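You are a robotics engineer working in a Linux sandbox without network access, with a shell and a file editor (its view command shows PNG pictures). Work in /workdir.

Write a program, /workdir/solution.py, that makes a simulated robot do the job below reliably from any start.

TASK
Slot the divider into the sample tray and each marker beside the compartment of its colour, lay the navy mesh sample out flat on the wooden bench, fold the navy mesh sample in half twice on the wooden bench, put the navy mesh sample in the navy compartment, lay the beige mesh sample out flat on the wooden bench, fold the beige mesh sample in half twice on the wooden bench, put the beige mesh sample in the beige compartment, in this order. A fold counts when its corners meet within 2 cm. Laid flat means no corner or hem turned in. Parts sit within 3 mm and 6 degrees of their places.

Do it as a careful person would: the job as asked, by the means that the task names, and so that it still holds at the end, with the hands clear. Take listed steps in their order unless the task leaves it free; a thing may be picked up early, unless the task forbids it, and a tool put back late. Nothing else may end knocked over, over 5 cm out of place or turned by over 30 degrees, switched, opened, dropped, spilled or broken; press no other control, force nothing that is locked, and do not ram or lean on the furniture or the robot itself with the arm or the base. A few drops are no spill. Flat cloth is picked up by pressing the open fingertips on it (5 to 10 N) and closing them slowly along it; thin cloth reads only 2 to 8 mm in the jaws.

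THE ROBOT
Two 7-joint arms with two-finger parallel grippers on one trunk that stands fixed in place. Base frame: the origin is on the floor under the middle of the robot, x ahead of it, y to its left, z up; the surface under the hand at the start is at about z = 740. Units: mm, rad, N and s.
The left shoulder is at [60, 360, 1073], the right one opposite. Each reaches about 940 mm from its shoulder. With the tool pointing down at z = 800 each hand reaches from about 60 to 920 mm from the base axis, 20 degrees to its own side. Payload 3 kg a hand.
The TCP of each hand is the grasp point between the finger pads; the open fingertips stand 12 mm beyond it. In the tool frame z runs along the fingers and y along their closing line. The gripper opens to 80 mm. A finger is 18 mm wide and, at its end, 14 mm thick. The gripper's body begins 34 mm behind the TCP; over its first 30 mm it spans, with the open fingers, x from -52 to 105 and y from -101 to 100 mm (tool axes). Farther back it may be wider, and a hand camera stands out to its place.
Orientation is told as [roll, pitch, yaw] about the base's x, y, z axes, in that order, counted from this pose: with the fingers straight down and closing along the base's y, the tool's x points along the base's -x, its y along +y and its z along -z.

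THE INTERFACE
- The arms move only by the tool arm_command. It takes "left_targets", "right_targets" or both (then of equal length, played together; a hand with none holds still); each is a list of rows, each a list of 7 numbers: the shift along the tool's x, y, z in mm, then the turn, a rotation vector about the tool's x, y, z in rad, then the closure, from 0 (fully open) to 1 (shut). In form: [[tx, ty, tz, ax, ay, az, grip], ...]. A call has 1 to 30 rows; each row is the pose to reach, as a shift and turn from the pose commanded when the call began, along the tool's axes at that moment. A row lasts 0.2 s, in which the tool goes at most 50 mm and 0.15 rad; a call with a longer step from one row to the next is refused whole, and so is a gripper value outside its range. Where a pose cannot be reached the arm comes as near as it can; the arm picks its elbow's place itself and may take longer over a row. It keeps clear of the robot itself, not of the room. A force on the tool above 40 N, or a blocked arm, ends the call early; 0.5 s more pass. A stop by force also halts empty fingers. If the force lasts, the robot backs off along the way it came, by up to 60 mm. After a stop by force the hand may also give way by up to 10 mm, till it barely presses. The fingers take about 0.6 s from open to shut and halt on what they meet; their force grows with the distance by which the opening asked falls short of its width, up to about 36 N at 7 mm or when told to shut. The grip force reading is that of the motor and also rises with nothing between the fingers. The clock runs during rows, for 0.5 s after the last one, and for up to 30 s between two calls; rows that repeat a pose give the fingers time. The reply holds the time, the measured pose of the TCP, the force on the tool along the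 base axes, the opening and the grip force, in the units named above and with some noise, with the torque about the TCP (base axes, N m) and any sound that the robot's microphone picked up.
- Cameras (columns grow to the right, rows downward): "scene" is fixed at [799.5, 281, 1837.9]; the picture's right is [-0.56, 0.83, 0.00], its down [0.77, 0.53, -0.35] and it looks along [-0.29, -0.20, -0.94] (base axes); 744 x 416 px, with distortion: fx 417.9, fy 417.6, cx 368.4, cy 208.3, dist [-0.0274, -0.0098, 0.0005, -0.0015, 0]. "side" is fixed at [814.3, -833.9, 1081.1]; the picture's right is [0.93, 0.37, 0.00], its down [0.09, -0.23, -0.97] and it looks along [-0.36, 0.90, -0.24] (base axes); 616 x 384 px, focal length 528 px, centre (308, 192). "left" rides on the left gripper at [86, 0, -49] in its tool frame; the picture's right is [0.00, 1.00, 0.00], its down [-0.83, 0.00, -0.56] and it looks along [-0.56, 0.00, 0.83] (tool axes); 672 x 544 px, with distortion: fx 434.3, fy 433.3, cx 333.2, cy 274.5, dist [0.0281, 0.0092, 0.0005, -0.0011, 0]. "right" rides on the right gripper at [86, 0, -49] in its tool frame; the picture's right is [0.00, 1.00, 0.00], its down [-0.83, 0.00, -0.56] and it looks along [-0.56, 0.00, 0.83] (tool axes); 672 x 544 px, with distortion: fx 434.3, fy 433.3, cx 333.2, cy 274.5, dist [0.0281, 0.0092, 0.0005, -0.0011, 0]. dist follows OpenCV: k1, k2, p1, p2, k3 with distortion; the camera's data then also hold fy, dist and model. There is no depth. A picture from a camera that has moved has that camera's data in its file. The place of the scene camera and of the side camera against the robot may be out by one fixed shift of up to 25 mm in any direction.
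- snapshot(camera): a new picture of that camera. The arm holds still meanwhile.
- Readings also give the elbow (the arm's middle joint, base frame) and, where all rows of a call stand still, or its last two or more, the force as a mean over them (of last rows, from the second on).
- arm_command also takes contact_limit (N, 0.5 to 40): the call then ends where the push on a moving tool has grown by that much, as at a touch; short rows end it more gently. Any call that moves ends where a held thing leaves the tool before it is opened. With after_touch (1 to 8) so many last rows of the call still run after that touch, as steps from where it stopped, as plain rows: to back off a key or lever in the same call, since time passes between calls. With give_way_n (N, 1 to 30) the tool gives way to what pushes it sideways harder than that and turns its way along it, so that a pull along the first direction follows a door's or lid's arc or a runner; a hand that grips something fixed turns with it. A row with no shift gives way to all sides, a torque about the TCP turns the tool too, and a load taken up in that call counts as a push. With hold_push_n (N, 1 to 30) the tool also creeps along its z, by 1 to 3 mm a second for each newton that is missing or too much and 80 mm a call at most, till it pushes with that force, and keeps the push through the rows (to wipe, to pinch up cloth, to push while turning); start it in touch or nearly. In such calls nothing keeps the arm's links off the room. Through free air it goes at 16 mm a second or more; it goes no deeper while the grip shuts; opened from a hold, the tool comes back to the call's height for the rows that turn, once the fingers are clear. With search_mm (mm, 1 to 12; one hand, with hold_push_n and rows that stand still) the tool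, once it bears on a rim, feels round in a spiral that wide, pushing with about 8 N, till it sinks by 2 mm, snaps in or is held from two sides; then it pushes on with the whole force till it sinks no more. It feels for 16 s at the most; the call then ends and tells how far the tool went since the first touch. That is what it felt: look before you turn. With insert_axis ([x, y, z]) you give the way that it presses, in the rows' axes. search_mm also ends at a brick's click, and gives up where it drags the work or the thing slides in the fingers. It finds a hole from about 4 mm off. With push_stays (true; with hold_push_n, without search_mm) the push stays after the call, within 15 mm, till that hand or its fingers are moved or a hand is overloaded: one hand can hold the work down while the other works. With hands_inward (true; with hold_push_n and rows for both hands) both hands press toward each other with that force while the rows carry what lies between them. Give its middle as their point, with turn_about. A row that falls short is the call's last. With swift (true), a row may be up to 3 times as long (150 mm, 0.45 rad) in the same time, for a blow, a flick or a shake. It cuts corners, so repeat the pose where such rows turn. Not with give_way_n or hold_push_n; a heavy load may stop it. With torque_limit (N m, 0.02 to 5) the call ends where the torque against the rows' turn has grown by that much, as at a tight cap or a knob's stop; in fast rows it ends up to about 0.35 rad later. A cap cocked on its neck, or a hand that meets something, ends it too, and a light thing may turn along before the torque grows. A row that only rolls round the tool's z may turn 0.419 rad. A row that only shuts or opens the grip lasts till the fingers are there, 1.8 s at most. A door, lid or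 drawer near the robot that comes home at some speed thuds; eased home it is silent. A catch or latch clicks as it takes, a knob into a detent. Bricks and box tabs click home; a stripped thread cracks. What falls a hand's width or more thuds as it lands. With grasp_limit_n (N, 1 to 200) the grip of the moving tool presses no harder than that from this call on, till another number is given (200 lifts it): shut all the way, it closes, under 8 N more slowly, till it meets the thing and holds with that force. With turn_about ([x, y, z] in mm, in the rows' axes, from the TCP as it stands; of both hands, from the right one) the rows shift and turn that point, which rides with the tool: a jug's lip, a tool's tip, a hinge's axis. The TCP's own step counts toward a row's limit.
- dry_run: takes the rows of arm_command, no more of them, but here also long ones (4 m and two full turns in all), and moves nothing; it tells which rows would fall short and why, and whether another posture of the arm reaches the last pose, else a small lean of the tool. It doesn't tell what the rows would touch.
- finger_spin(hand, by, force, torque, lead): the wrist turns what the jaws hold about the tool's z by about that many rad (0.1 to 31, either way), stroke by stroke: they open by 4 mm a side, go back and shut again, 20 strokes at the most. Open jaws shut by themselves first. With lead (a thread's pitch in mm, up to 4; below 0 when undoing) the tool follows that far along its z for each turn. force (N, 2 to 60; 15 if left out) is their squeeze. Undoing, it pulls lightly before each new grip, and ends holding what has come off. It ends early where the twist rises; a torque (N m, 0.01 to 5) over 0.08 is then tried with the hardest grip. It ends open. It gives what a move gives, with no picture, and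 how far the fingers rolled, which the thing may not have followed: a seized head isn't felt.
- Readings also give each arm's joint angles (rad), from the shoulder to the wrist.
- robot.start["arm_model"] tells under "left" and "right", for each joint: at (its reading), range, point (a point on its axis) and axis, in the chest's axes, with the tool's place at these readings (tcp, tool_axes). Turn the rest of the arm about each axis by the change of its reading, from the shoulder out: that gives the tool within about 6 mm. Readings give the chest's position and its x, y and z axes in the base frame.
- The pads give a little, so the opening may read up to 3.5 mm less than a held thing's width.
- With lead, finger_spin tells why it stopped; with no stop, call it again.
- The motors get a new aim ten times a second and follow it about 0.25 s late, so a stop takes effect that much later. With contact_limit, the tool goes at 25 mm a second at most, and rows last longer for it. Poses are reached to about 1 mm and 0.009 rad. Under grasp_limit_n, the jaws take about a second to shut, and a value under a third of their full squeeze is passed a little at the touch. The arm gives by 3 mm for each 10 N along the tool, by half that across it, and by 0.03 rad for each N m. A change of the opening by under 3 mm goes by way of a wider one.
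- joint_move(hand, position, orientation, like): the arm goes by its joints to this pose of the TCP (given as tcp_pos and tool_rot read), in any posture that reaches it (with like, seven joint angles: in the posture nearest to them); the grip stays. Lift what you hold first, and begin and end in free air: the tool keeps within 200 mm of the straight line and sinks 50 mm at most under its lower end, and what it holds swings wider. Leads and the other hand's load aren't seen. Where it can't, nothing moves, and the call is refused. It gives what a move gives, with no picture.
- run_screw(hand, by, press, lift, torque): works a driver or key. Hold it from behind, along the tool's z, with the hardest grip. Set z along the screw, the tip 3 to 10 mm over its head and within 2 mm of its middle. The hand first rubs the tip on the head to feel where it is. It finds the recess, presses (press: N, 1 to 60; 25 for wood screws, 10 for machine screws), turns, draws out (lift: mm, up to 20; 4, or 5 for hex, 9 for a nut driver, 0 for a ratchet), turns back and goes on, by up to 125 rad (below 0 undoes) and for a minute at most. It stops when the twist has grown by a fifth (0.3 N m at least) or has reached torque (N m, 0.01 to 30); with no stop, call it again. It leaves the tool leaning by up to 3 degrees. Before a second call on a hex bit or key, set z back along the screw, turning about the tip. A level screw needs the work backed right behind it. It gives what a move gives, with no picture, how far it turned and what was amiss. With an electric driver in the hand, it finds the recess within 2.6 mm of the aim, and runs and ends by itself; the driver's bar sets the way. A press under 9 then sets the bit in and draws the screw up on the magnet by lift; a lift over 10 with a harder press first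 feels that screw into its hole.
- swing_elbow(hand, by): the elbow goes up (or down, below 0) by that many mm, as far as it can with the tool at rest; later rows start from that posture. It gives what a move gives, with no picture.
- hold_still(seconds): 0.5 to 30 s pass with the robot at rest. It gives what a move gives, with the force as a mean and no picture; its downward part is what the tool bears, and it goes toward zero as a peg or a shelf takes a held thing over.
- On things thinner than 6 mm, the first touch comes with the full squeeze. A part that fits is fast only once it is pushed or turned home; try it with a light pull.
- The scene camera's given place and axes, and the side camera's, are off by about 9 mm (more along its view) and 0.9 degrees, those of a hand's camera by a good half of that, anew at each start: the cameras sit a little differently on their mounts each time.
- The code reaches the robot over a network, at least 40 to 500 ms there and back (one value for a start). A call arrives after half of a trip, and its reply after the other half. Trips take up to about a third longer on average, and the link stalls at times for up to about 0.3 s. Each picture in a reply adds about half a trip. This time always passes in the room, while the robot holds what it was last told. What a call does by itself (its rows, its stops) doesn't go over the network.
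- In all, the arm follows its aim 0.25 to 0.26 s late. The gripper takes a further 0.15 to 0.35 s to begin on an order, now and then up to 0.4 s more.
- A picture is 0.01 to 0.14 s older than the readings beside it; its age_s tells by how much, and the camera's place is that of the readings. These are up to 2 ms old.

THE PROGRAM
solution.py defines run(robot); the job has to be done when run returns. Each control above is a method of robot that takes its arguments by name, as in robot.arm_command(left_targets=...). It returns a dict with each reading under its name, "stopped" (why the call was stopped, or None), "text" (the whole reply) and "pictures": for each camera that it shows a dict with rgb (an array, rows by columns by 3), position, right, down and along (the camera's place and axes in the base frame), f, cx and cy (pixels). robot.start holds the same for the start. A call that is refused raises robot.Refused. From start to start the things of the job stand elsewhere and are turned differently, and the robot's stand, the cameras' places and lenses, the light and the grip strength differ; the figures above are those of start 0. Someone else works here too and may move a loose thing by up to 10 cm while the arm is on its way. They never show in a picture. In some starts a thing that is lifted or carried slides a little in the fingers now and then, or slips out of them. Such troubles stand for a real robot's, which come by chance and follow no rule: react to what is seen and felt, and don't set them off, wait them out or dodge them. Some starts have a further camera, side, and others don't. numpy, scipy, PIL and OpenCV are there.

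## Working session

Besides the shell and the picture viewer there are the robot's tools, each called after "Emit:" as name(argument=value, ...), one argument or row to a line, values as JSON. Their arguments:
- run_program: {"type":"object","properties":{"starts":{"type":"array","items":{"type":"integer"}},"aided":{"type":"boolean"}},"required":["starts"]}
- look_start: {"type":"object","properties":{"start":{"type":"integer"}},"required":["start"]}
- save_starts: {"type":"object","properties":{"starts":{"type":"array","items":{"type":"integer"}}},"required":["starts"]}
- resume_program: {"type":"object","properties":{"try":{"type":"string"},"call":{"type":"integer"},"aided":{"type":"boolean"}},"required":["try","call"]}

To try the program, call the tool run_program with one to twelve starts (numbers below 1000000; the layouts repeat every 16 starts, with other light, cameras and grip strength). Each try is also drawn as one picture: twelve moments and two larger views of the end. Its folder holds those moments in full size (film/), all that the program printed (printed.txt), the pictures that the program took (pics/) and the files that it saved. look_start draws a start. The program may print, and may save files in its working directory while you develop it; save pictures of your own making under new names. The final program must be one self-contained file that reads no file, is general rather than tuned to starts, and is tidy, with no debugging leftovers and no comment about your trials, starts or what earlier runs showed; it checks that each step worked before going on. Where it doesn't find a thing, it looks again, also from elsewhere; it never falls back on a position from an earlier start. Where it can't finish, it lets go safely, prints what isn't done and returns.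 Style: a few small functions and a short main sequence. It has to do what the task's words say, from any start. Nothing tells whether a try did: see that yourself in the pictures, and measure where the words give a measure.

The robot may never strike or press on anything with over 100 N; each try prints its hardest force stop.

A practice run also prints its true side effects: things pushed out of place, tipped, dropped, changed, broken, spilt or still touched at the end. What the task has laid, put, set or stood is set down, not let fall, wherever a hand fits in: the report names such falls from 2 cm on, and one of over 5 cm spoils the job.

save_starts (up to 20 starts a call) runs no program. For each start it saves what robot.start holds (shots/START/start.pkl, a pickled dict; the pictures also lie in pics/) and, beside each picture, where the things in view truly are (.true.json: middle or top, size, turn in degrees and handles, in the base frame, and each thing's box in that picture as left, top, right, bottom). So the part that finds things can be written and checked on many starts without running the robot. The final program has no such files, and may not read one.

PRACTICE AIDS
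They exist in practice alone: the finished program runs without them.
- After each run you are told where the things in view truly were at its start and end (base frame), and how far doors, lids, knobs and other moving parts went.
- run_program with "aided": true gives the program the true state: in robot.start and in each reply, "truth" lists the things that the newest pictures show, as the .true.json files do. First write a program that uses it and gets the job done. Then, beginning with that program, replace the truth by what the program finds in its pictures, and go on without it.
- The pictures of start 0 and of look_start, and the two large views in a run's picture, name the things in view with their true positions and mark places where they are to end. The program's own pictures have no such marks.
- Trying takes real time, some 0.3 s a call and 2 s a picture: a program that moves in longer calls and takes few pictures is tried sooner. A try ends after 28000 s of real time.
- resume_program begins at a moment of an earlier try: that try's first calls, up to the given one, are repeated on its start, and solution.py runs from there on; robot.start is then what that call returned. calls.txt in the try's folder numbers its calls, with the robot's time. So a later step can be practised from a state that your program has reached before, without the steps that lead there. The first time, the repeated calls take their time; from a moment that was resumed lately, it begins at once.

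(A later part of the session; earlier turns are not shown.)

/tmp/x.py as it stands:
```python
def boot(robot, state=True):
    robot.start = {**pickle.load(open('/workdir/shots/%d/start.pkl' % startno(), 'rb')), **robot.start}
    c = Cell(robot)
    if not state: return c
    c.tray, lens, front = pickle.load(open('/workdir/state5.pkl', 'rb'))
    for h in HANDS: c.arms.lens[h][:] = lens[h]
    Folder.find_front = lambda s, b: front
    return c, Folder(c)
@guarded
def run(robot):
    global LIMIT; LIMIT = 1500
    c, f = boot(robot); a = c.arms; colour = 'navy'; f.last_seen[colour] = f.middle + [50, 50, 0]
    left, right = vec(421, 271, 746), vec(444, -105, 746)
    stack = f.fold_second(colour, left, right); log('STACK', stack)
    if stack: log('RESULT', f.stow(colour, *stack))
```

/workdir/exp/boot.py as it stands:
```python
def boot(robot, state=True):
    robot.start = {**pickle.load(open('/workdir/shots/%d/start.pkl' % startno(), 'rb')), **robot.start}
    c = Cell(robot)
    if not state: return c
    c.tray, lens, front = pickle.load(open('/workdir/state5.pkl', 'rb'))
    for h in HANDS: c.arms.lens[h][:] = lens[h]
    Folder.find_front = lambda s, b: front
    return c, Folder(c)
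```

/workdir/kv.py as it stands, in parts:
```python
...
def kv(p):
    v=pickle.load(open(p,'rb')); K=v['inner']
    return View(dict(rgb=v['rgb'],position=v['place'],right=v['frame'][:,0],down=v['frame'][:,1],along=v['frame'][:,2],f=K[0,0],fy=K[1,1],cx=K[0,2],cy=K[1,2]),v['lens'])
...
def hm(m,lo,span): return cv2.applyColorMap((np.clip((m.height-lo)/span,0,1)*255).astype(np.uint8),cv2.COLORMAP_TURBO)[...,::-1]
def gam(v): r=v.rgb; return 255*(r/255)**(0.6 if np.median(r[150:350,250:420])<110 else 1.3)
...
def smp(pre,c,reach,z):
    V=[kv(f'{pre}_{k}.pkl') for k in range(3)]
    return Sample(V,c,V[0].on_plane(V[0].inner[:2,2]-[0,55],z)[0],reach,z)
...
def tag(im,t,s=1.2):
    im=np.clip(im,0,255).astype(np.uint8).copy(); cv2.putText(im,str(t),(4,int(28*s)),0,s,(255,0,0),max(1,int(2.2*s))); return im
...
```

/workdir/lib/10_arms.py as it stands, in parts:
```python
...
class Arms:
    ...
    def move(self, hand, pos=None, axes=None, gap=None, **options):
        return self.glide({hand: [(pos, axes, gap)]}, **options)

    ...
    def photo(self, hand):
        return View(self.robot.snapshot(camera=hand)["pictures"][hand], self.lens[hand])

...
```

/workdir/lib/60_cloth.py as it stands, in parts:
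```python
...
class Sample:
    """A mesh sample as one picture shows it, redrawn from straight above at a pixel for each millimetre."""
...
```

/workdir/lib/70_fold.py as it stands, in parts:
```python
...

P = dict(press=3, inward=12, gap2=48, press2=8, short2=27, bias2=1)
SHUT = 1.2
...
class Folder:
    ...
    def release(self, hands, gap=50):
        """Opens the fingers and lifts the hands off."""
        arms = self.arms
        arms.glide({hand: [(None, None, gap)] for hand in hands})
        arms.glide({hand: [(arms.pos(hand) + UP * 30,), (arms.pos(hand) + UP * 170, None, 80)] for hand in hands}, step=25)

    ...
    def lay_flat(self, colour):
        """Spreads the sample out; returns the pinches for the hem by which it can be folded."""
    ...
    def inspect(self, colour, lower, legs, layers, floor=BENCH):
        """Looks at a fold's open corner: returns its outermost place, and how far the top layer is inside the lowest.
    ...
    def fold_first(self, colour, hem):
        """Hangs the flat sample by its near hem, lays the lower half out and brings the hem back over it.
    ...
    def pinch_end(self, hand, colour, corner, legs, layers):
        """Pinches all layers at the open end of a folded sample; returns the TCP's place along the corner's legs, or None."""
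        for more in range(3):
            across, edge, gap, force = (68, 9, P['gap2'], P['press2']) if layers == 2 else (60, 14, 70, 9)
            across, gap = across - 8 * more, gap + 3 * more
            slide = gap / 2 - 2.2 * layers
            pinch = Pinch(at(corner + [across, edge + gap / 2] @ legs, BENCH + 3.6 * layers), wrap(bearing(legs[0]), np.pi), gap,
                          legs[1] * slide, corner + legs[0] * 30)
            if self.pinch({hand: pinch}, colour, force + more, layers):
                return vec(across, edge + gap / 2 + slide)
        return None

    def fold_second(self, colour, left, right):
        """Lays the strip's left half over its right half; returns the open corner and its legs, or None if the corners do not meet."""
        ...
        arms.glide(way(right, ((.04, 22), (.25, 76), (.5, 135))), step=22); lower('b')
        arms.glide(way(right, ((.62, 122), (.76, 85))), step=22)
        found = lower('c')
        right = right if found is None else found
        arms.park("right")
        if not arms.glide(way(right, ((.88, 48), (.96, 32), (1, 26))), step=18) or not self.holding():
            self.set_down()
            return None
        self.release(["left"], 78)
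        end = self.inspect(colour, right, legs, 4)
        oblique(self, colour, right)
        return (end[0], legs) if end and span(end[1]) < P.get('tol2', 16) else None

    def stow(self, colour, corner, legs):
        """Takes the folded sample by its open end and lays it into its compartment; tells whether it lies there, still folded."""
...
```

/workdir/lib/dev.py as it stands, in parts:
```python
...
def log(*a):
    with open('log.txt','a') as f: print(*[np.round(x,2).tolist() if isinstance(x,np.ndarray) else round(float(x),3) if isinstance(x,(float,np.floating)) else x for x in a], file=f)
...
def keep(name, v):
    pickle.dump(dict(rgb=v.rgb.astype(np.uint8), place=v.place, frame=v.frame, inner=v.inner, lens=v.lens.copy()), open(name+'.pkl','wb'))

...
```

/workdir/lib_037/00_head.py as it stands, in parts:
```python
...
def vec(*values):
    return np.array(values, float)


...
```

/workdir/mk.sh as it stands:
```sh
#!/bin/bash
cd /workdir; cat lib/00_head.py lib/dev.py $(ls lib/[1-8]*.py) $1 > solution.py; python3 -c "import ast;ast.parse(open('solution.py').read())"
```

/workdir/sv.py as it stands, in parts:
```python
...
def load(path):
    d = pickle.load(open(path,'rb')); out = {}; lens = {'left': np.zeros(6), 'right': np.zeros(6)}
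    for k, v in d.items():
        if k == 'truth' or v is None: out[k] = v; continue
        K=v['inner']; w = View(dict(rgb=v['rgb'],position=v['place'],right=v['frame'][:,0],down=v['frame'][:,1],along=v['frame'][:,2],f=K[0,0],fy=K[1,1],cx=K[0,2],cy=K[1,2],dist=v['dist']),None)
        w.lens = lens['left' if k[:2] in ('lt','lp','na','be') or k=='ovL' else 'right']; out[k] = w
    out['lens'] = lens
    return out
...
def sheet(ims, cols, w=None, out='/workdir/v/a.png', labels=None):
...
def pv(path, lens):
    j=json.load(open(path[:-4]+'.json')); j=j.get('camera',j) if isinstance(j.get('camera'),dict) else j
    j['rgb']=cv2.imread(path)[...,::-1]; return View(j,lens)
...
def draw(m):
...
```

View /workdir/v/a.png

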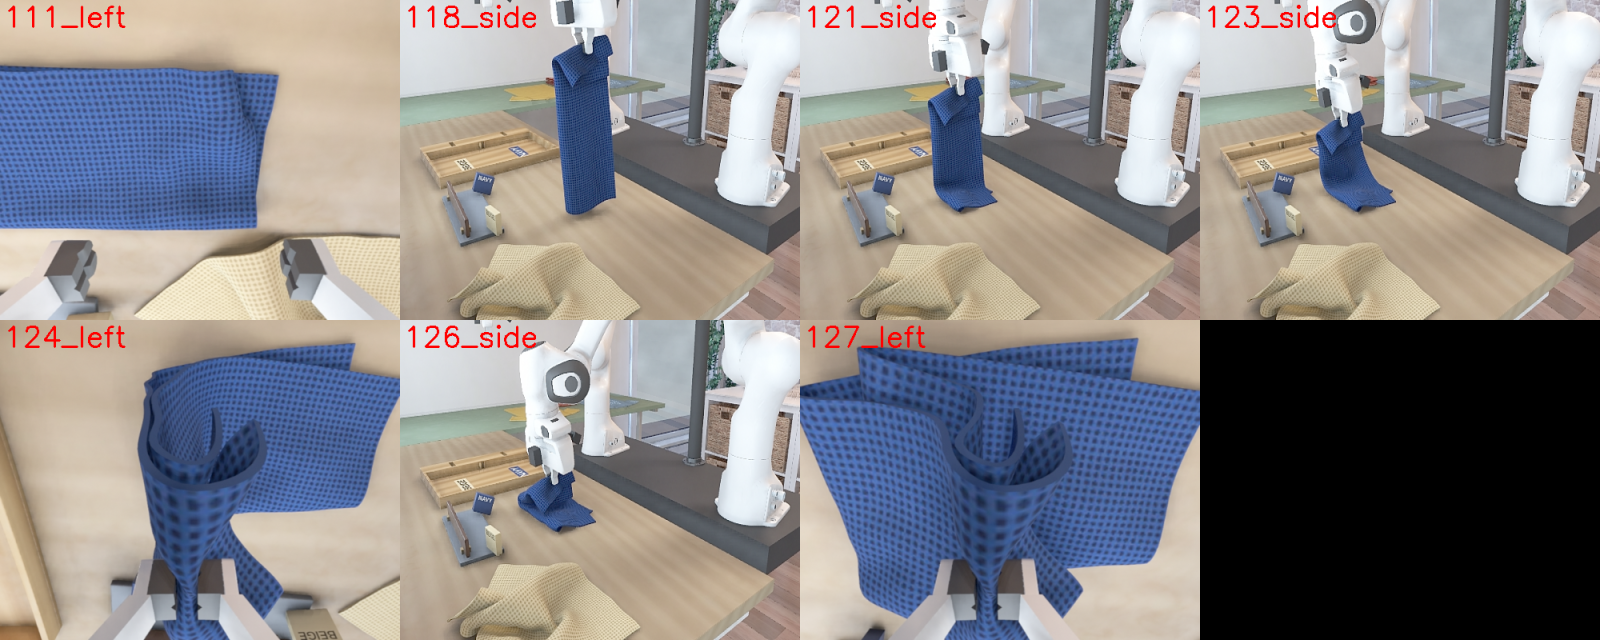

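```bash
cd /workdir && sed -n 1,29p runs/038_start5/log.txt | cut -c1-140 | head -12; cat > exp/g6.py <<'E'
@guarded
def run(robot):
    global LIMIT; LIMIT = 2500
    c, f = boot(robot); colour = 'navy'; f.last_seen[colour] = f.middle
    P.update(short2=12, tol1=18, tol2=40)
    hem = f.lay_flat(colour)
    strip = f.fold_first(colour, hem); log('STRIP', strip)
    stack = strip and f.fold_second(colour, *strip); log('STACK', stack)
    if stack: log('RESULT', f.stow(colour, *stack))
E
cat exp/boot.py exp/g6.py > /tmp/x.py; ./mk.sh /tmp/x.py
```

```text
zone 263.142 49.46 0.146
  #1 arm_c 2s t=78  l [468.6, 30.2, 1125.5] f[0.2, 0.3, -1.4] w79.9 r [429.8, -560.0, 1120.6] f[-0.2, -0.4, -0.8] w80.1
  #2 joint 2s t=80  r [399.7, -690.0, 1119.4] f[0.2, -0.2, -0.4] w80.1
  #3 joint 2s t=81  l [476.1, 49.6, 1154.2] f[-0.4, 0.6, 0.0] w79.9
  #4 hold_ 2s t=82 
  #5 snap left
  #6 arm_c 2s t=84  l [447.2, 35.1, 1153.9] f[0.5, 0.0, -1.2] w79.9
  #7 snap left
  #8 arm_c 2s t=86  l [451.2, 133.7, 1154.3] f[0.1, -0.4, 0.5] w79.9
  #9 snap left
see s01 navy 110820 True [433.0, 16.0] 378 301 90.0 [120, 120, 120, 120] FLAT
  #10 joint 5s t=90  l [383.4, 490.2, 1119.9] f[-0.2, -0.2, -0.3] w79.9
```

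Emit:
resume_program(
  try="037_start5",
  call=34,
)

```text
start 5: the program ran to its end; ended at 211 s after 82 calls; force stops 0; side effects: none; picture: runs/043_start5/film.png
truly, at the start (base frame, mm): tray divider middle [758.0, -1.0, 767.0], turned -94.0 degrees; navy marker middle [673.0, -82.0, 770.0], turned -8.0 degrees; beige marker middle [709.0, 122.0, 770.0], turned -82.0 degrees; navy mesh sample middle [406.0, 356.0, 756.0]; wooden bench top [673.0, -210.0, 740.0], turned -90.0 degrees; navy compartment top [453.0, -319.0, 746.0], turned -90.0 degrees; beige mesh sample middle [724.0, 351.0, 756.0]; beige compartment top [653.0, -319.0, 746.0], turned -90.0 degrees; sample tray middle [553.0, -350.0, 755.0], turned -90.0 degrees; divider rest middle [728.0, 1.0, 749.0], turned -94.0 degrees
truly, at the end (base frame, mm): tray divider middle [758.0, -1.0, 767.0], turned -94.0 degrees; navy marker middle [665.0, -81.0, 769.0], turned -6.0 degrees; beige marker middle [709.0, 122.0, 770.0], turned -82.0 degrees; navy mesh sample middle [508.0, 98.0, 745.0]; wooden bench top [673.0, -210.0, 740.0], turned -90.0 degrees; navy compartment top [453.0, -319.0, 746.0], turned -90.0 degrees; beige mesh sample middle [724.0, 351.0, 756.0]; beige compartment top [653.0, -319.0, 746.0], turned -90.0 degrees; divider rest middle [728.0, 1.0, 749.0], turned -94.0 degrees
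```

```bash
cd /workdir; sed -n 12,200p runs/043_start5/log.txt | grep -v "snap\|hold_\|joint" | cut -c1-200; python3 - <<'E'
exec(open('kv.py').read())
fs=sorted(glob.glob('runs/043_start5/pics/*.png'))
ims=[tag(cv2.resize(255*(cv2.imread(f)[...,::-1]/255.)**0.7,(500,400)),os.path.basename(f)[:-4]) for f in fs[3:]]
sheet(ims,5,w=320)
E
```

```text
  #12 arm_c 3s t=97  l [299.9, 161.5, 872.7] f[-0.3, -0.4, -0.3] w79.9 r [302.4, -124.1, 872.3] f[-0.6, 0.7, 0.9] w79.8
still left 0.813
still right 1.626
  #15 arm_c 2s t=100  l [300.4, 161.6, 784.9] f[-0.4, -0.2, -0.1] w49.6 r [301.6, -123.0, 784.0] f[0.6, -0.2, 0.7] w50.4
  #16 arm_c 3s t=101  l [300.4, 162.0, 757.9] f[0.7, -0.5, 0.2] w49.6 r [302.3, -124.0, 758.8] f[0.1, 0.3, -0.4] w50.4
  #17 arm_c 5s t=103  l [300.2, 162.1, 756.3] f[0.3, -0.9, 5.5] w49.6 r [302.0, -123.9, 756.5] f[1.2, -1.1, 6.0] w50.3
  #18 arm_c 10s t=106  l [299.0, 143.3, 756.6] f[-0.1, 1.0, 3.5] w4.1 r [300.9, -105.5, 756.3] f[-4.0, -2.8, 18.2] w4.1
pinched [4.1, 4.1] [[299.0, 143.0, 757.0], [301.0, -106.0, 756.0]] 6 0
  #19 arm_c 10s t=109  l [341.1, 224.2, 1048.1] f[-0.1, -0.4, 0.0] w4.0 r [339.5, -25.1, 1048.6] f[0.3, -0.4, -0.8] w4.1
  #20 arm_c 5s t=111 stopped in row 3 (right hand): the force on the tool changed by as much as was asked; the commanded pose now lies on the row's line, as far along as the tool go l [341.4, 229.3, 1
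taut True 248.807 259.408
  #21 arm_c 14s t=114  l [495.4, 227.3, 824.2] f[-0.5, -0.6, 0.0] w4.0 r [495.2, -28.1, 824.9] f[-0.4, 0.3, 1.0] w4.1
below left [[1.0, 5.0]]
below right [[1.0, -18.0]]
  #24 arm_c 18s t=119  l [455.6, 223.2, 763.5] f[0.1, -0.8, 0.6] w4.0 r [455.9, -32.0, 763.0] f[-0.1, -0.7, 0.1] w4.1
  #25 arm_c 9s t=120  l [455.0, 223.8, 762.2] f[0.7, -0.9, 0.9] w4.0 r [456.1, -32.0, 759.7] f[-0.3, -0.6, 1.8] w4.1
  #26 arm_c 17s t=123  l [455.2, 242.7, 759.5] f[0.3, -2.5, 2.7] w50.5 r [455.7, -51.2, 759.3] f[-0.3, 1.8, 2.2] w49.9
  #27 arm_c 4s t=124  l [455.2, 242.7, 759.5] f[-0.3, -1.9, 3.5] w50.5 r [455.6, -51.2, 759.3] f[-0.4, 0.7, 1.8] w49.9
  #28 arm_c 6s t=126  l [455.1, 242.5, 927.7] f[0.7, 0.6, 1.1] w80.1 r [456.1, -52.6, 928.1] f[0.1, -0.2, 0.1] w80.1
fold1 253.408 378.486 [441.19, 281.89, 743.0] [441.58, -96.6, 743.0]
  #31 arm_c 1s t=132  l [498.3, 262.2, 900.0] f[0.5, -0.9, -0.7] w80.1
  #34 arm_c 2s t=134  l [484.6, 255.7, 900.0] f[0.0, -0.5, 0.1] w80.1
  #36 arm_c 2s t=136  l [486.8, 301.2, 901.2] f[0.8, -0.3, -0.3] w80.1
inspect 2 s02 beyond [1.0, 4.0] exp [-6.0, 3.0] hump 4 z 7 7
  #38 arm_c 2s t=138  l [486.4, 301.0, 919.1] f[0.3, 0.1, -1.0] w80.1
  #41 arm_c 2s t=144  r [498.9, -77.5, 901.7] f[0.4, 0.1, -0.9] w80.1
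  #44 arm_c 2s t=147  r [485.5, -84.6, 901.5] f[0.2, -0.6, 0.8] w80.1
  #46 arm_c 2s t=148  r [486.6, -37.7, 901.5] f[0.2, 0.3, -0.5] w80.1
inspect 2 s03 beyond [3.0, 3.0] exp [-3.0, 5.0] hump 2 z 7 7
STRIP [array([433.9345707 , 282.86789169, 747.46044922]), array([435.55215938, -94.80832948, 745.02172852])]
  #48 arm_c 2s t=150  r [486.4, -38.0, 919.8] f[0.7, 0.2, 0.3] w80.1
  #51 arm_c 2s t=156  l [503.2, 250.3, 872.0] f[-0.2, -1.2, 0.4] w80.1
still left 0.308
  #53 arm_c 3s t=158  l [501.6, 249.5, 784.7] f[0.2, 0.4, 0.5] w47.5
  #54 arm_c 4s t=160  l [502.0, 250.4, 758.9] f[0.2, -0.5, 0.5] w47.5
  #55 arm_c 6s t=162  l [502.1, 250.5, 758.0] f[-2.1, 1.0, 8.2] w47.5
  #56 arm_c 18s t=165  l [503.1, 232.0, 758.1] f[0.5, 2.6, 8.0] w4.7
pinched [4.7] [[503.0, 232.0, 758.0]] 8 2
  #57 arm_c 7s t=166  l [502.9, 231.5, 758.5] f[0.6, 0.5, 3.9] w4.7
  #58 arm_c 15s t=169  l [502.3, 249.6, 758.2] f[0.4, -1.0, 3.6] w47.7
  #59 arm_c 4s t=170  l [502.2, 249.6, 758.2] f[0.1, -1.1, 3.2] w47.7
  #60 arm_c 7s t=173  l [502.5, 250.3, 926.9] f[-0.3, -0.3, 0.0] w80.1
  #62 arm_c 2s t=175  l [494.1, 247.2, 872.0] f[-0.1, 0.1, 0.3] w80.1
still left 1.412
  #64 arm_c 3s t=177  l [493.6, 249.4, 785.7] f[-0.7, 0.1, 1.1] w51.0
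  #65 arm_c 5s t=179  l [494.7, 248.6, 758.6] f[-0.4, 0.2, 1.7] w51.0
  #66 arm_c 6s t=180  l [494.9, 248.6, 757.8] f[-1.5, 0.1, 9.7] w51.0
  #67 arm_c 18s t=184  l [494.7, 228.3, 758.7] f[-0.8, 2.6, 8.7] w5.4
pinched [5.4] [[495.0, 228.0, 759.0]] 9 2
  #68 arm_c 9s t=186  l [493.9, 227.3, 759.4] f[-0.3, -0.1, 2.1] w4.7
  #69 arm_c 14s t=189  l [495.0, 248.4, 758.7] f[0.2, -0.9, 2.7] w50.8
  #70 arm_c 3s t=190  l [495.0, 248.4, 758.7] f[-0.5, -1.1, 1.9] w50.8
  #71 arm_c 6s t=192  l [494.5, 248.0, 926.7] f[-0.6, -0.3, 1.2] w79.5
  #73 arm_c 2s t=194  l [485.7, 247.4, 872.8] f[0.1, 0.3, -0.2] w79.5
still left 5.918
  #75 arm_c 4s t=196  l [486.0, 246.4, 784.7] f[-0.4, 0.4, 1.0] w53.4
  #76 arm_c 5s t=198  l [486.4, 247.3, 758.7] f[-0.3, -0.2, 3.6] w53.4
  #77 arm_c 7s t=200  l [486.2, 247.5, 758.0] f[-4.2, 1.3, 10.7] w53.4
  #78 arm_c 19s t=203  l [487.8, 225.6, 758.0] f[-1.3, 2.4, 10.1] w5.0
pinched [5.0] [[488.0, 226.0, 758.0]] 10 2
  #79 arm_c 9s t=205  l [487.1, 224.5, 758.7] f[0.8, 0.8, 3.5] w4.9
  #80 arm_c 14s t=208  l [486.1, 246.8, 758.7] f[-0.5, -0.7, 2.8] w54.3
  #81 arm_c 4s t=209  l [486.1, 246.9, 758.7] f[0.6, -1.2, 3.3] w54.3
  #82 arm_c 6s t=211  l [486.4, 247.0, 928.0] f[-0.6, -0.1, -0.1] w79.9
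STACK None
```

View /workdir/v/a.png

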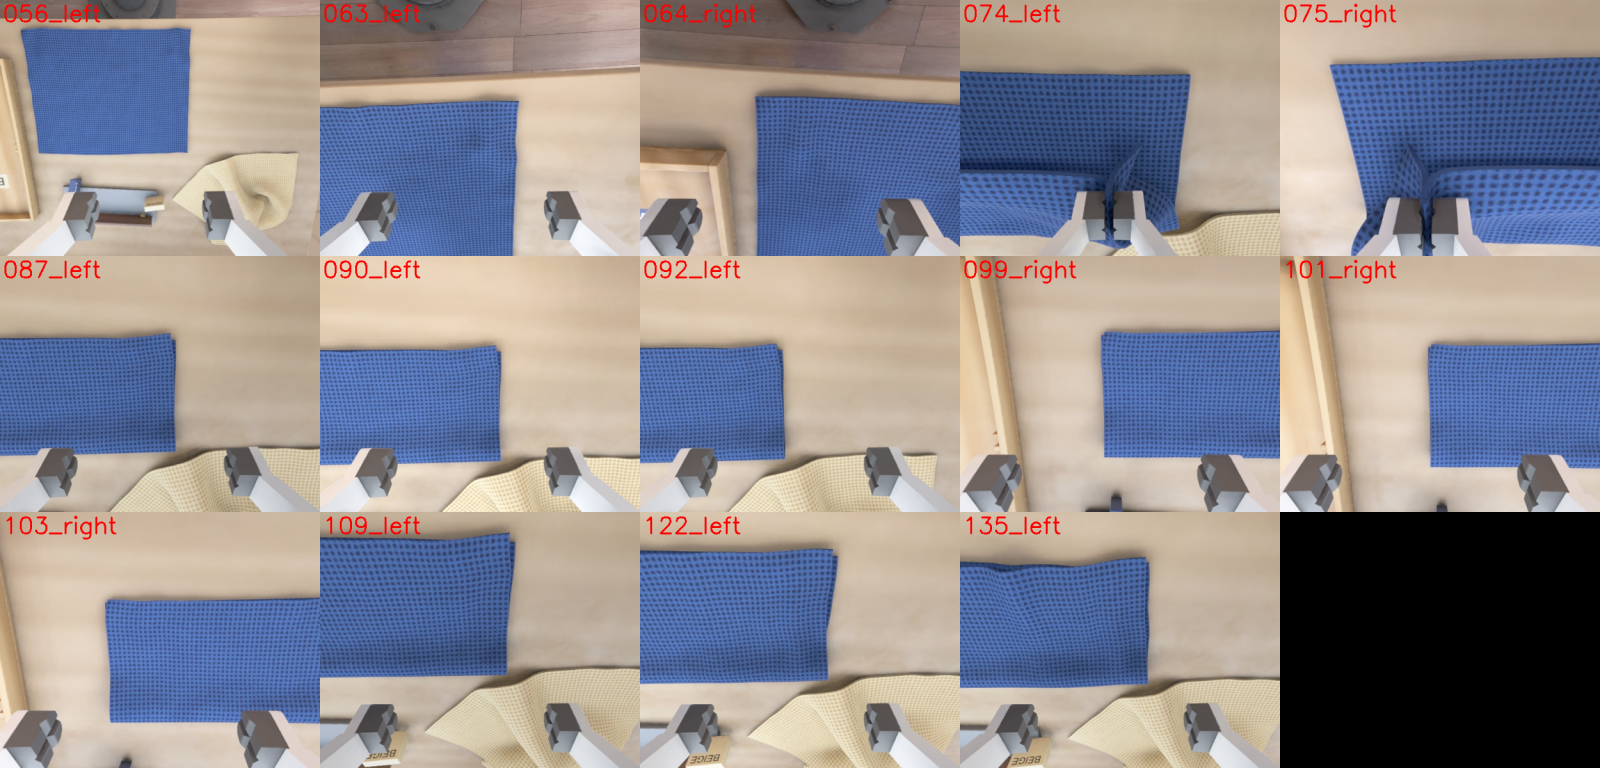

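```bash
cd /workdir
python3 - <<'E'
import re
s=open('lib/70_fold.py').read()
s=s.replace("""            across, edge, gap, force = (68, 9, P['gap2'], P['press2']) if layers == 2 else (60, 14, 70, 9)
            across, gap = across - 8 * more, gap + 3 * more
""","""            across, edge, gap, force = P['try2'][more] if layers == 2 else (60 - 8 * more, 14, 70 + 3 * more, 9 + more)
""").replace("colour, force + more, layers","colour, force, layers")
s=s.replace("gap2=48, press2=8, short2=27,","try2=[(64, 6, 62, 9), (58, 6, 68, 9), (52, 8, 74, 10)], short2=12,")
s=s.replace("""        self.release(["left"], 78)
        end = self.inspect(colour, right, legs, 4)""","""        arms.move("left", gap=78); keep(colour + 'd', arms.photo('left'))
        self.release(["left"], 78)
        end = self.inspect(colour, right, legs, 4)""")
open('lib/70_fold.py','w').write(s)
E
cat exp/boot.py exp/g6.py > /tmp/x.py; ./mk.sh /tmp/x.py
```

```text
(no output)
```

Emit:
resume_program(
  try="037_start5",
  call=34,
)

```text
start 5: the program ran to its end; ended at 240 s after 106 calls; force stops 0; side effects: none; picture: runs/044_start5/film.png
truly, at the start (base frame, mm): tray divider middle [758.0, -1.0, 767.0], turned -94.0 degrees; navy marker middle [673.0, -82.0, 770.0], turned -8.0 degrees; beige marker middle [709.0, 122.0, 770.0], turned -82.0 degrees; navy mesh sample middle [406.0, 356.0, 756.0]; wooden bench top [673.0, -210.0, 740.0], turned -90.0 degrees; navy compartment top [453.0, -319.0, 746.0], turned -90.0 degrees; beige mesh sample middle [724.0, 351.0, 756.0]; beige compartment top [653.0, -319.0, 746.0], turned -90.0 degrees; sample tray middle [553.0, -350.0, 755.0], turned -90.0 degrees; divider rest middle [728.0, 1.0, 749.0], turned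 -94.0 degrees
truly, at the end (base frame, mm): tray divider middle [758.0, -1.0, 767.0], turned -94.0 degrees; navy marker middle [665.0, -81.0, 769.0], turned -6.0 degrees; beige marker middle [709.0, 122.0, 770.0], turned -82.0 degrees; navy mesh sample middle [504.0, 19.0, 751.0]; wooden bench top [673.0, -210.0, 740.0], turned -90.0 degrees; navy compartment top [453.0, -319.0, 746.0], turned -90.0 degrees; beige mesh sample middle [724.0, 351.0, 756.0]; beige compartment top [653.0, -319.0, 746.0], turned -90.0 degrees; divider rest middle [728.0, 1.0, 749.0], turned -94.0 degrees; sample tray middle [553.0, -350.0, 755.0], turned -90.0 degrees
```

```bash
cd /workdir; grep -v "^  #" runs/044_start5/log.txt | cut -c1-200; cat > pp.py <<'E'
exec(open('kv.py').read()); import sys
r=glob.glob('runs/'+sys.argv[1]+'*')[0]; a=int(sys.argv[2]); cols=int(sys.argv[3]); w=int(sys.argv[4]); b=int(sys.argv[5]) if len(sys.argv)>5 else 9999
n=lambda f:int(os.path.basename(f).split('_')[0])
fs=sorted((f for f in glob.glob(r+'/pics/*.png') if a<=n(f)<=b),key=n)
fs=[f for k,f in enumerate(fs) if not (k and n(f)-n(fs[k-1])<=3 and f.split('_')[-1]==fs[k-1].split('_')[-1] and 'side' not in f and os.environ.get('ALL') is None)]
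ims=[tag(cv2.resize(255*(cv2.imread(f)[...,::-1]/255.)**0.7,(500,400)),os.path.basename(f)[:-4]) for f in fs]
sheet(ims,cols,w=w)
E
python3 pp.py 044 104 4 400
```

```text
zone 263.142 49.46 0.146
see s01 navy 110909 True [433.0, 16.0] 378 300 90.0 [120, 120, 120, 120] FLAT
still left 0.446
still right 1.642
pinched [4.6, 4.2] [[300.0, 143.0, 757.0], [300.0, -105.0, 756.0]] 6 0
taut True 248.1 252.609
below left [[12.0, 21.0]]
below right [[-6.0, -7.0]]
fold1 246.609 378.373 [452.41, 294.12, 743.0] [433.54, -83.78, 743.0]
inspect 2 s02 beyond [2.0, 5.0] exp [-2.0, 5.0] hump 4 z 8 8
inspect 2 s03 beyond [2.0, 6.0] exp [-2.0, 6.0] hump 3 z 9 7
STRIP [array([448.14669533, 294.70724249, 746.92456055]), array([429.44736571, -83.24890303, 745.4800415 ])]
still left 0.532
pinched [8.8] [[510.0, 229.0, 758.0]] 9 2
lower a [-0.79, 5.73]
lower b [-1.13, 5.64]
lower c [-1.13, 5.63]
inspect 4 s04 beyond [3.0, 9.0] exp [-0.0, -3.0] hump 2 z 13 13
oblique 1
STACK (array([424.90852124, -89.69162867, 745.94720459]), array([[ 0.99877836, -0.04941443,  0.        ],
       [ 0.04941443,  0.99877836,  0.        ]]))
tray_near 0.92 [0.04, -0.2, 0.0]
still right 8.816
pinched [12.5] [[490.0, -18.0, 764.0]] 9 4
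still right 22.964
still right 22.866
RESULT False
```

View /workdir/v/a.png

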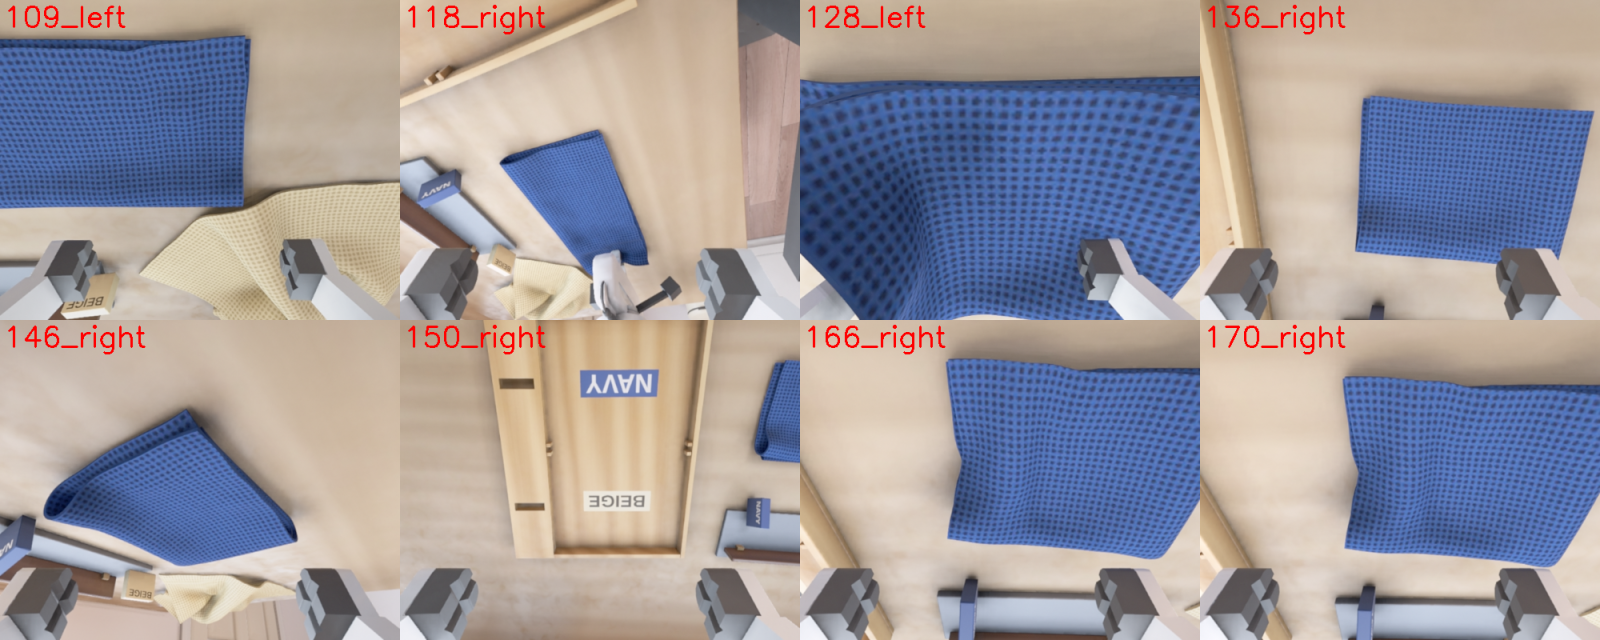

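```bash
cd /workdir && cat > t13.py <<'E'
exec(open('kv.py').read())
r='runs/044_start5'
m=smp(r+'/s04','navy',110,754)
L=pickle.load(open('state5.pkl','rb'))[1]['right']
print(sorted(os.listdir(r+'/pics'))[-16:])
v=pv(r+'/pics/153_right.png',L)
n=Sample([v],'navy',vec(490,-40,754.4),130,754.4); im=draw(n)
cv2.circle(im,(int(-89.7-n.origin[1]),int(424.9-n.origin[0])),2,(0,255,255),-1)
d=draw(m); cv2.circle(d,(int(-89.7-m.origin[1]),int(424.9-m.origin[0])),2,(0,255,255),-1)
sheet([cv2.resize(x,(500,500),interpolation=cv2.INTER_CUBIC) for x in (d,hm(m,740,45),gam(kv(r+'/ob01.pkl'))[60:400,130:470],gam(v)[:,64:608],im)],3)
E
python3 t13.py; grep -A22 "tray_near" runs/044_start5/log.txt | cut -c1-150; grep -v "^  #" runs/041_start5/log.txt | cut -c1-200; cat exp/g4.py
```

```text
['136_right.json', '136_right.png', '138_right.json', '138_right.png', '140_right.json', '140_right.png', '146_right.json', '146_right.png', '150_right.json', '150_right.png', '153_right.json', '153_right.png', '166_right.json', '166_right.png', '170_right.json', '170_right.png']
tray_near 0.92 [0.04, -0.2, 0.0]
  #89 joint 3s t=214  r [517.3, -44.4, 959.9] f[-0.6, -0.2, 0.0] w79.7
  #90 arm_c 2s t=216  r [487.4, -42.9, 872.9] f[-0.1, 0.4, 0.9] w79.7
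  #91 snap right
still right 8.816
  #92 arm_c 3s t=218  r [487.6, -43.4, 783.7] f[-0.4, -0.3, 0.6] w69.6
  #93 arm_c 7s t=220 stopped in row 6 (right hand): the force on the tool changed by as much as was asked; the commanded pose now lies on the row's li
  #94 arm_c 6s t=221  r [487.4, -43.6, 762.7] f[-1.1, -1.3, 7.9] w69.2
  #95 arm_c 18s t=225  r [489.8, -18.4, 764.4] f[-0.2, -3.7, 11.6] w12.5
pinched [12.5] [[490.0, -18.0, 764.0]] 9 4
  #96 arm_c 6s t=226  r [489.1, -18.1, 766.6] f[0.9, -1.4, 3.6] w11.9
  #97 arm_c 13s t=229  r [487.0, -43.7, 763.9] f[0.9, 0.2, 3.0] w69.8
  #98 arm_c 3s t=230  r [487.0, -43.7, 763.9] f[-0.3, 1.9, 3.0] w69.8
  #99 arm_c 6s t=232  r [487.4, -43.2, 933.2] f[-0.1, 0.9, -0.3] w78.7
  #100 joint 2s t=234  r [508.9, -41.6, 959.7] f[-0.2, -0.7, -0.1] w78.7
  #101 arm_c 2s t=235  r [479.7, -42.3, 872.6] f[-0.8, -0.4, 0.7] w78.7
  #102 snap right
still right 22.964
  #103 arm_c 2s t=237  r [479.4, -42.4, 919.3] f[1.4, 0.3, -0.7] w78.7
  #104 joint 1s t=238  r [501.4, -39.5, 960.4] f[0.2, -0.6, 0.3] w78.7
  #105 arm_c 2s t=239  r [471.0, -39.2, 871.4] f[-0.7, 0.7, 0.4] w78.7
  #106 snap right
still right 22.866
zone 263.142 49.46 0.146
pinched [8.3] [[500.0, 229.0, 759.0]]
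see s01 navy 29097 True [508.0, -10.0] 197 155 90.6 [62, 120, 120, 120] 
offset 4 s02 beyond [9.0, 1.0] exp [-4.0, -3.0] hump 3 z 15 14
STACK
pinched [16.2] [[507.0, -28.0, 764.0]]
see s03 navy 28265 True [510.0, -12.0] 195 157 92.5 [120, 90, 120, 120] 
@guarded
def run(robot):
    c, f = boot(robot); a = c.arms; left, right, along, across = ends(); fold2(f, 'navy', left, right, along, across, short=27)
    corner_view(f, 'c0', right); log('STACK')
    if probe(f, 'navy', right, (across, -along), 70, 10, 60, 9, 'q'):
        p = a.pos('right'); a.glide({'right': [(p + [0, 10, 40],), (p + [0, 50, 140],), (p + [0, 60, 170],)]}, step=20); keep('q1', a.photo('right')); side(f)
        a.glide({'right': [(p + [0, 100, 130],), (p + [0, 40, 60],), (p + [0, -8, 30],), (p + [0, 4, 14],), (p + [0, 0, 6],)]}, step=15); keep('q2', a.photo('right'))
        f.unpinch({'right': along * 26}, 70, 4); f.see('navy', 300, 14); corner_view(f, 'c1', right)
```

View /workdir/v/a.png

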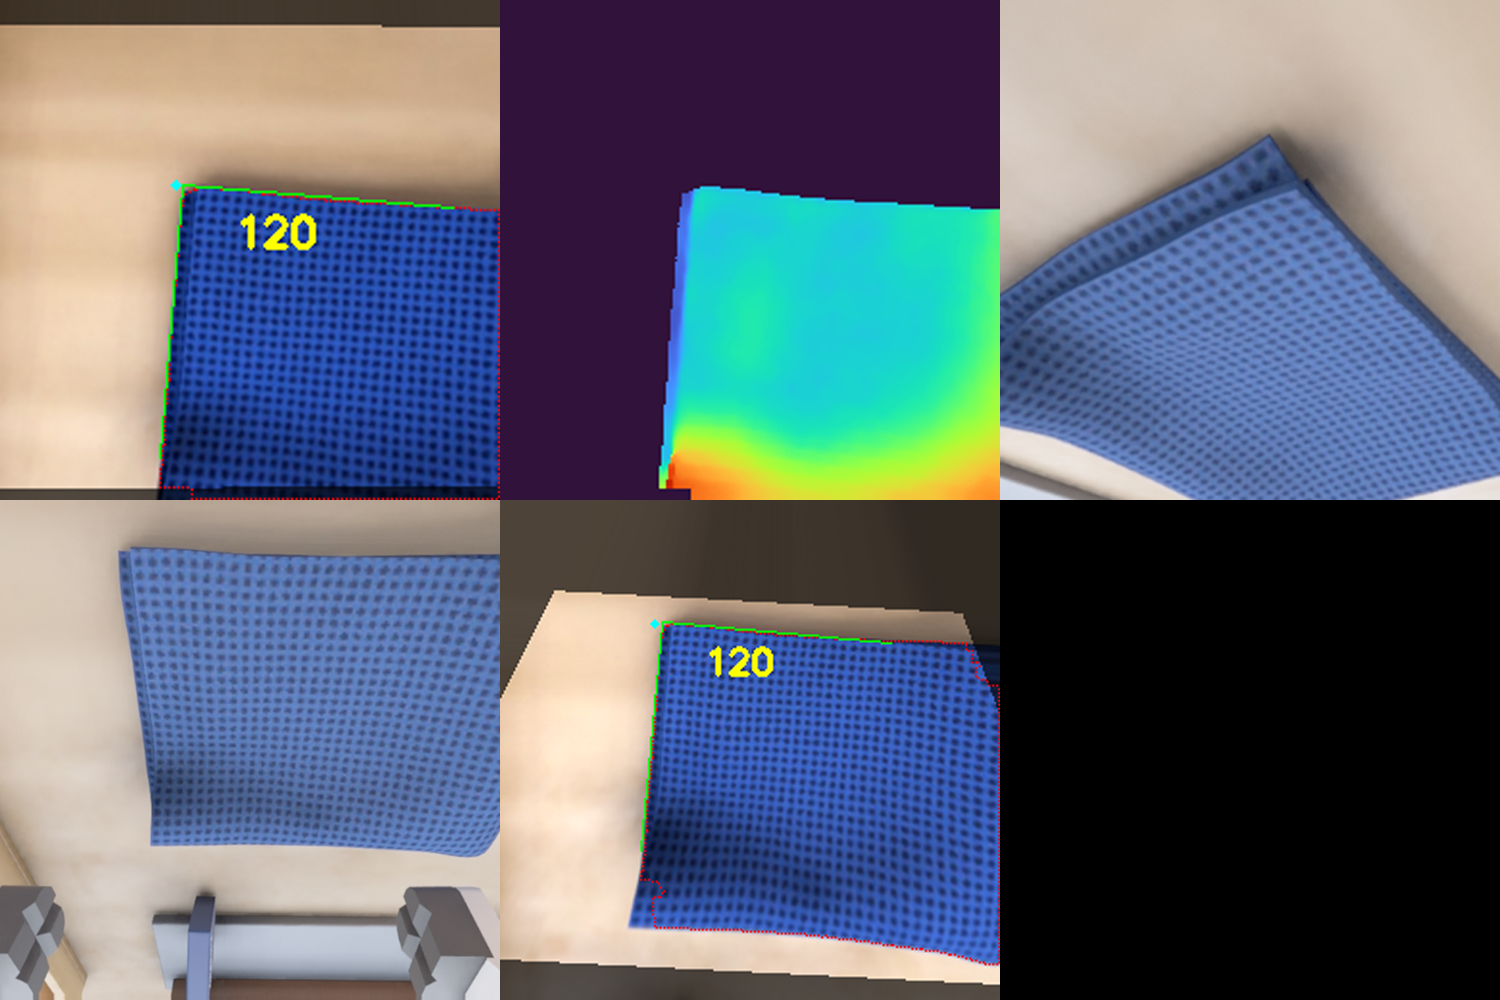

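```bash
cd /workdir; cat lib/35_tray.py lib/40_grasp.py; cat fake.py t5.py
```

```text
# ---------------------------------------------------------------- the tray

SLOT = {"navy": vec(-100, -120, 16), "beige": vec(100, -120, 16), "divider": vec(0, 31, 6)}
COMPARTMENT = {"navy": vec(-100, 31, 6), "beige": vec(100, 31, 6)}
TRAY_HEIGHT = 30.0
TRAY_RIM = (frame_edges(0, 0, TRAY_HEIGHT, 410, 310, True) + frame_edges(0, 31, TRAY_HEIGHT, 394, 232, False))
TRAY = Shape(TRAY_RIM + [edge for colour in COMPARTMENT for edge in
                         frame_edges(*COMPARTMENT[colour], 40, 120, colour == "beige")
                         + frame_edges(*SLOT[colour][:2], TRAY_HEIGHT, 14.6, 50.6, False)], 6, least=0.08)


def tray_in(view):
    """The tray's pose from one picture, going by its navy label, or None."""
    for least in (0.6, 0.45, 0.33, 0.24):
        _, labels, stats, _ = cv2.connectedComponentsWithStats((view.blue > least).astype(np.uint8))
        for label in np.flatnonzero(stats[1:, 4] > 200) + 1:
            spots = view.on_plane(np.argwhere(labels == label)[:, ::-1], BENCH + 6)[:, :2]
            middle, size, degrees = cv2.minAreaRect(spots.astype(np.float32))
            if 90 < max(size) < 150 and 25 < min(size) < 60:
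                axes = yawed(np.radians(degrees) + (size[0] > size[1]) * np.pi / 2 + vec(0, np.pi))
                pose = TRAY.hunt([view], at(middle, BENCH + 6) - axes @ COMPARTMENT["navy"], axes, [6, 6, 5, .01, .01, .03])
                log('tray_in', least, TRAY.score([view], *pose))
                if TRAY.score([view], *pose) > 0.35:
                    return pose
    return None


def tray_near(view, centre, axes, reach):
    """The tray's pose from one picture, if it is within reach of a given pose, or None."""
    centres, turns = combine(grid(centre, reach, min(8, reach / 2)), yawed(np.arange(-reach, reach + 1, 8) / 200) @ axes)
    best = np.argsort(-Shape(TRAY_RIM, 20).score([view], centres, turns, 1))[:300]
    pose = TRAY.hunt([view], centres[best], turns[best], [3, 3, 0, 0, 0, 0.015])
    log('tray_near', TRAY.score([view], *pose), pose[0] - centre)
    return TRAY.fit([view], *pose, [0, 1, 5], signed=True) if TRAY.score([view], *pose) > 0.5 else None
# ---------------------------------------------------------------- planning grasps

def hand_points(gap):
    """Points on the outside of a hand, in its tool frame."""
    x, side, outer, z = lattice([-9, 0, 9], [-1, 1], [0, 0.5, 1], np.arange(TIP, -35, -7.5)).T
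    fingers = np.c_[x, side * (gap / 2 + outer * (14 + 0.6 * (TIP - z))), z]
    return np.r_[fingers, lattice(np.linspace(-52, 105, 12), np.linspace(-100, 100, 14), [-34])]


def clearance(points, boxes):
    """The distance from each point to the nearest of the boxes, given as (centre, axes, size)."""
    return np.min([np.linalg.norm(np.maximum(abs((points - centre) @ axes) - size / 2, 0), axis=-1)
                   for centre, axes, size in boxes], axis=0)


def fixed_boxes(tray):
    """The tray's walls and floor, and the bench under it."""
    centre, axes = tray
    blocks = [(0, -120, 15, 410, 70, 30), (0, 151, 15, 410, 8, 30), (-201, 0, 15, 8, 310, 30), (201, 0, 15, 8, 310, 30),
              (0, 0, 3, 410, 310, 6), (0, 0, -100, 4000, 4000, 200)]
    return [(centre + axes @ block[:3], axes, vec(*block[3:])) for block in blocks]


def seat(tray, name):
    """The pose of a part that sits in its slot."""
    centre, axes = tray
    return centre + axes @ (SLOT[name] + UP * SIZE[name][2] / 2), axes @ yawed(np.pi / 2)


class Grasp(NamedTuple):
    point: np.ndarray       # the TCP in the part's frame
    frame: np.ndarray       # the tool's axes in the part's frame, once the pads hold it
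    skew: float             # how far the pads slant against the part before they close
    width: float

    def gap(self):
        return self.width + 16 + 40 * abs(self.skew)

    def hand(self, pose, closed=True):
        """The hand's pose for a pose of the part."""
        slant = spin(self.frame[:, 0] * self.skew * (not closed))
        return pose[0] + pose[1] @ self.point, pose[1] @ slant @ self.frame


def grasps(name, axes):
    """Ways to hold a part as it rests, the plainest first."""
    size, unit, options = SIZE[name], np.eye(3), []
    top = np.argmax(abs(axes[2]))
    up = unit[top] * np.sign(axes[2, top])
    deepest = size[1] - TIP - 2 if top == 1 else 9
    leans, skews = np.radians([0, -11, 11, -22, 22, -33, 33, -45, 45, -57, 57]), np.radians([0, -5, 5, -10, 10, -15, 15, -20, 20])
    for across in (k for k in range(3) if k != top and size[k] < 60):
        shifts = (0, -13, 13) if name != "divider" else (45, 60, 75, 90) if across == 1 else (65, 85)
        for sign, shift, lean, skew, rise in lattice([-1, 1], shifts, leans, skews, (0, 4)):
            frame = np.c_[np.cross(unit[across] * sign, -up), unit[across] * sign, -up]
            point = up * (size[top] / 2 - deepest + rise) + frame[:, 0] * shift
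            cost = abs(lean) + 2.5 * abs(skew) + abs(shift) / 100 + rise / 10
            options.append((cost, Grasp(point, frame @ spin([0, lean, 0]), skew, size[across])))
    return [grasp for _, grasp in sorted(options, key=lambda option: option[0])]


def plan_transfer(arms, options, pose, goals, boxes):
    """One of the grasps, and one of the goals to which the right hand can take the part with it, or None."""
    def room(pos, axes, points):
        far = np.linalg.norm(pos - 207 * axes[:, 2] - arms.shoulder("right")) > 800
        return 0 if far else clearance(pos + points @ axes.T, boxes).min()

    def reaches(pos, axes):
        return arms.reaches("right", pos, axes) and arms.reaches("right", pos + UP * 60, axes)

    for margin in (6, 1):
        for grasp in options:
            points, (pos, axes) = hand_points(grasp.gap()), grasp.hand(pose, closed=False)
            if room(pos, axes, points) > 1 and room(pos + UP * 6, axes, points) > margin:
                free = [goal for goal in goals if room(*grasp.hand(goal), points) > 1]
                goal = free and reaches(pos, axes) and next((goal for goal in free if reaches(*grasp.hand(goal))), None)
                if goal:
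                    return grasp, goal
    return None
# offline smoke test: perfect kinematics, canned pictures
import pickle, numpy as np
class Fake:
    class Refused(Exception): pass
    def __init__(s, G, n=3, width=8):
        s.G=G; s.start=pickle.load(open(f'/workdir/shots/{n}/start.pkl','rb')); s.now=dict(s.start); s.arms=G['Arms'](s); s.width=width; s.calls=0; s.bad=[]
    def put(s,h,p,A):
        s.now[h+'_tcp_pos']=list(p); s.now[h+'_tool_rot']=list(s.G['Rotation'].from_matrix(A*[-1,1,-1]).as_euler('xyz'))
        j=s.arms.posture(h,p,A)
        if j is None: s.bad.append((s.calls,h,np.round(p).tolist(),np.round(A[:,2],2).tolist()))
        else: s.now[h+'_joint angles']=list(j)
    def out(s): s.calls+=1; s.now.update(stopped=None,text='',time=s.calls); s.arms.now=s.now; return dict(s.now)
    def arm_command(s,**k):
        s.arms.now=s.now
        for h in ('left','right'):
            rows=k.get(h+'_targets')
            if rows:
                R=np.array(rows,float); assert 1<=len(R)<=30 and np.isfinite(R).all(); import json; json.dumps(k)
                d=np.diff(np.r_[np.zeros((1,7)),R],axis=0); assert np.linalg.norm(d[:,:3],axis=1).max()<=50, d; 
                Q=[np.eye(3)]+[s.G['spin'](r[3:6]) for r in R]; assert max(np.linalg.norm(s.G['turn_of'](a.T@b)) for a,b in zip(Q,Q[1:]))<=0.15
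                p,A=s.arms.pos(h),s.arms.axes(h); s.put(h,p+A@R[-1,:3],A@Q[-1]); s.now[h+'_grip_width']=max(80*(1-R[-1,6]),s.width)
        return s.out()
    def joint_move(s,hand,position,orientation,like): s.put(hand,np.array(position),s.G['tool'](*orientation[::-1])); return s.out()
    def hold_still(s,seconds): return s.out()
    def snapshot(s,camera):
        o=s.out(); p=dict(s.start['pictures'][camera]); A=s.arms.axes(camera)
        p.update(position=s.arms.pos(camera)+A@[86,0,-49],right=A[:,1],down=A@[-.83,0,-.56],along=A@[-.56,0,.83]); o['pictures']={camera:p}; return o
exec(open('kv.py').read()); from fake import Fake
log=lambda *a:print(' ',*[np.round(x,1) if isinstance(x,(np.ndarray,float)) else x for x in a])
for tx,ty in ((553,-550),(653,-350),(553,-400)):
 for name in SIZE:
  r=Fake(globals(),3,SIZE[name][1]-.4); c=Cell(r); c.tray=(vec(tx,ty,740),np.eye(3)); c.check_tray=lambda:None
  pose=(vec(tx+150,ty+350,765),yawed(1.5)); g=seat(c.tray,name)
  plan=plan_transfer(c.arms,[x for x in grasps(name,pose[1]) if x.width==SIZE[name][1]],pose,[g,(g[0],g[1]@yawed(np.pi))],fixed_boxes(c.tray))
  c.arms.travel('right',plan[0].hand(pose)[0]+UP*60,plan[0].hand(pose)[1]); c.arms.gap['right']=0; r.now['right_grip_width']=r.width; tray_near=lambda *a:c.tray
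  print(name,c.insert(name,*plan),r.bad)
```

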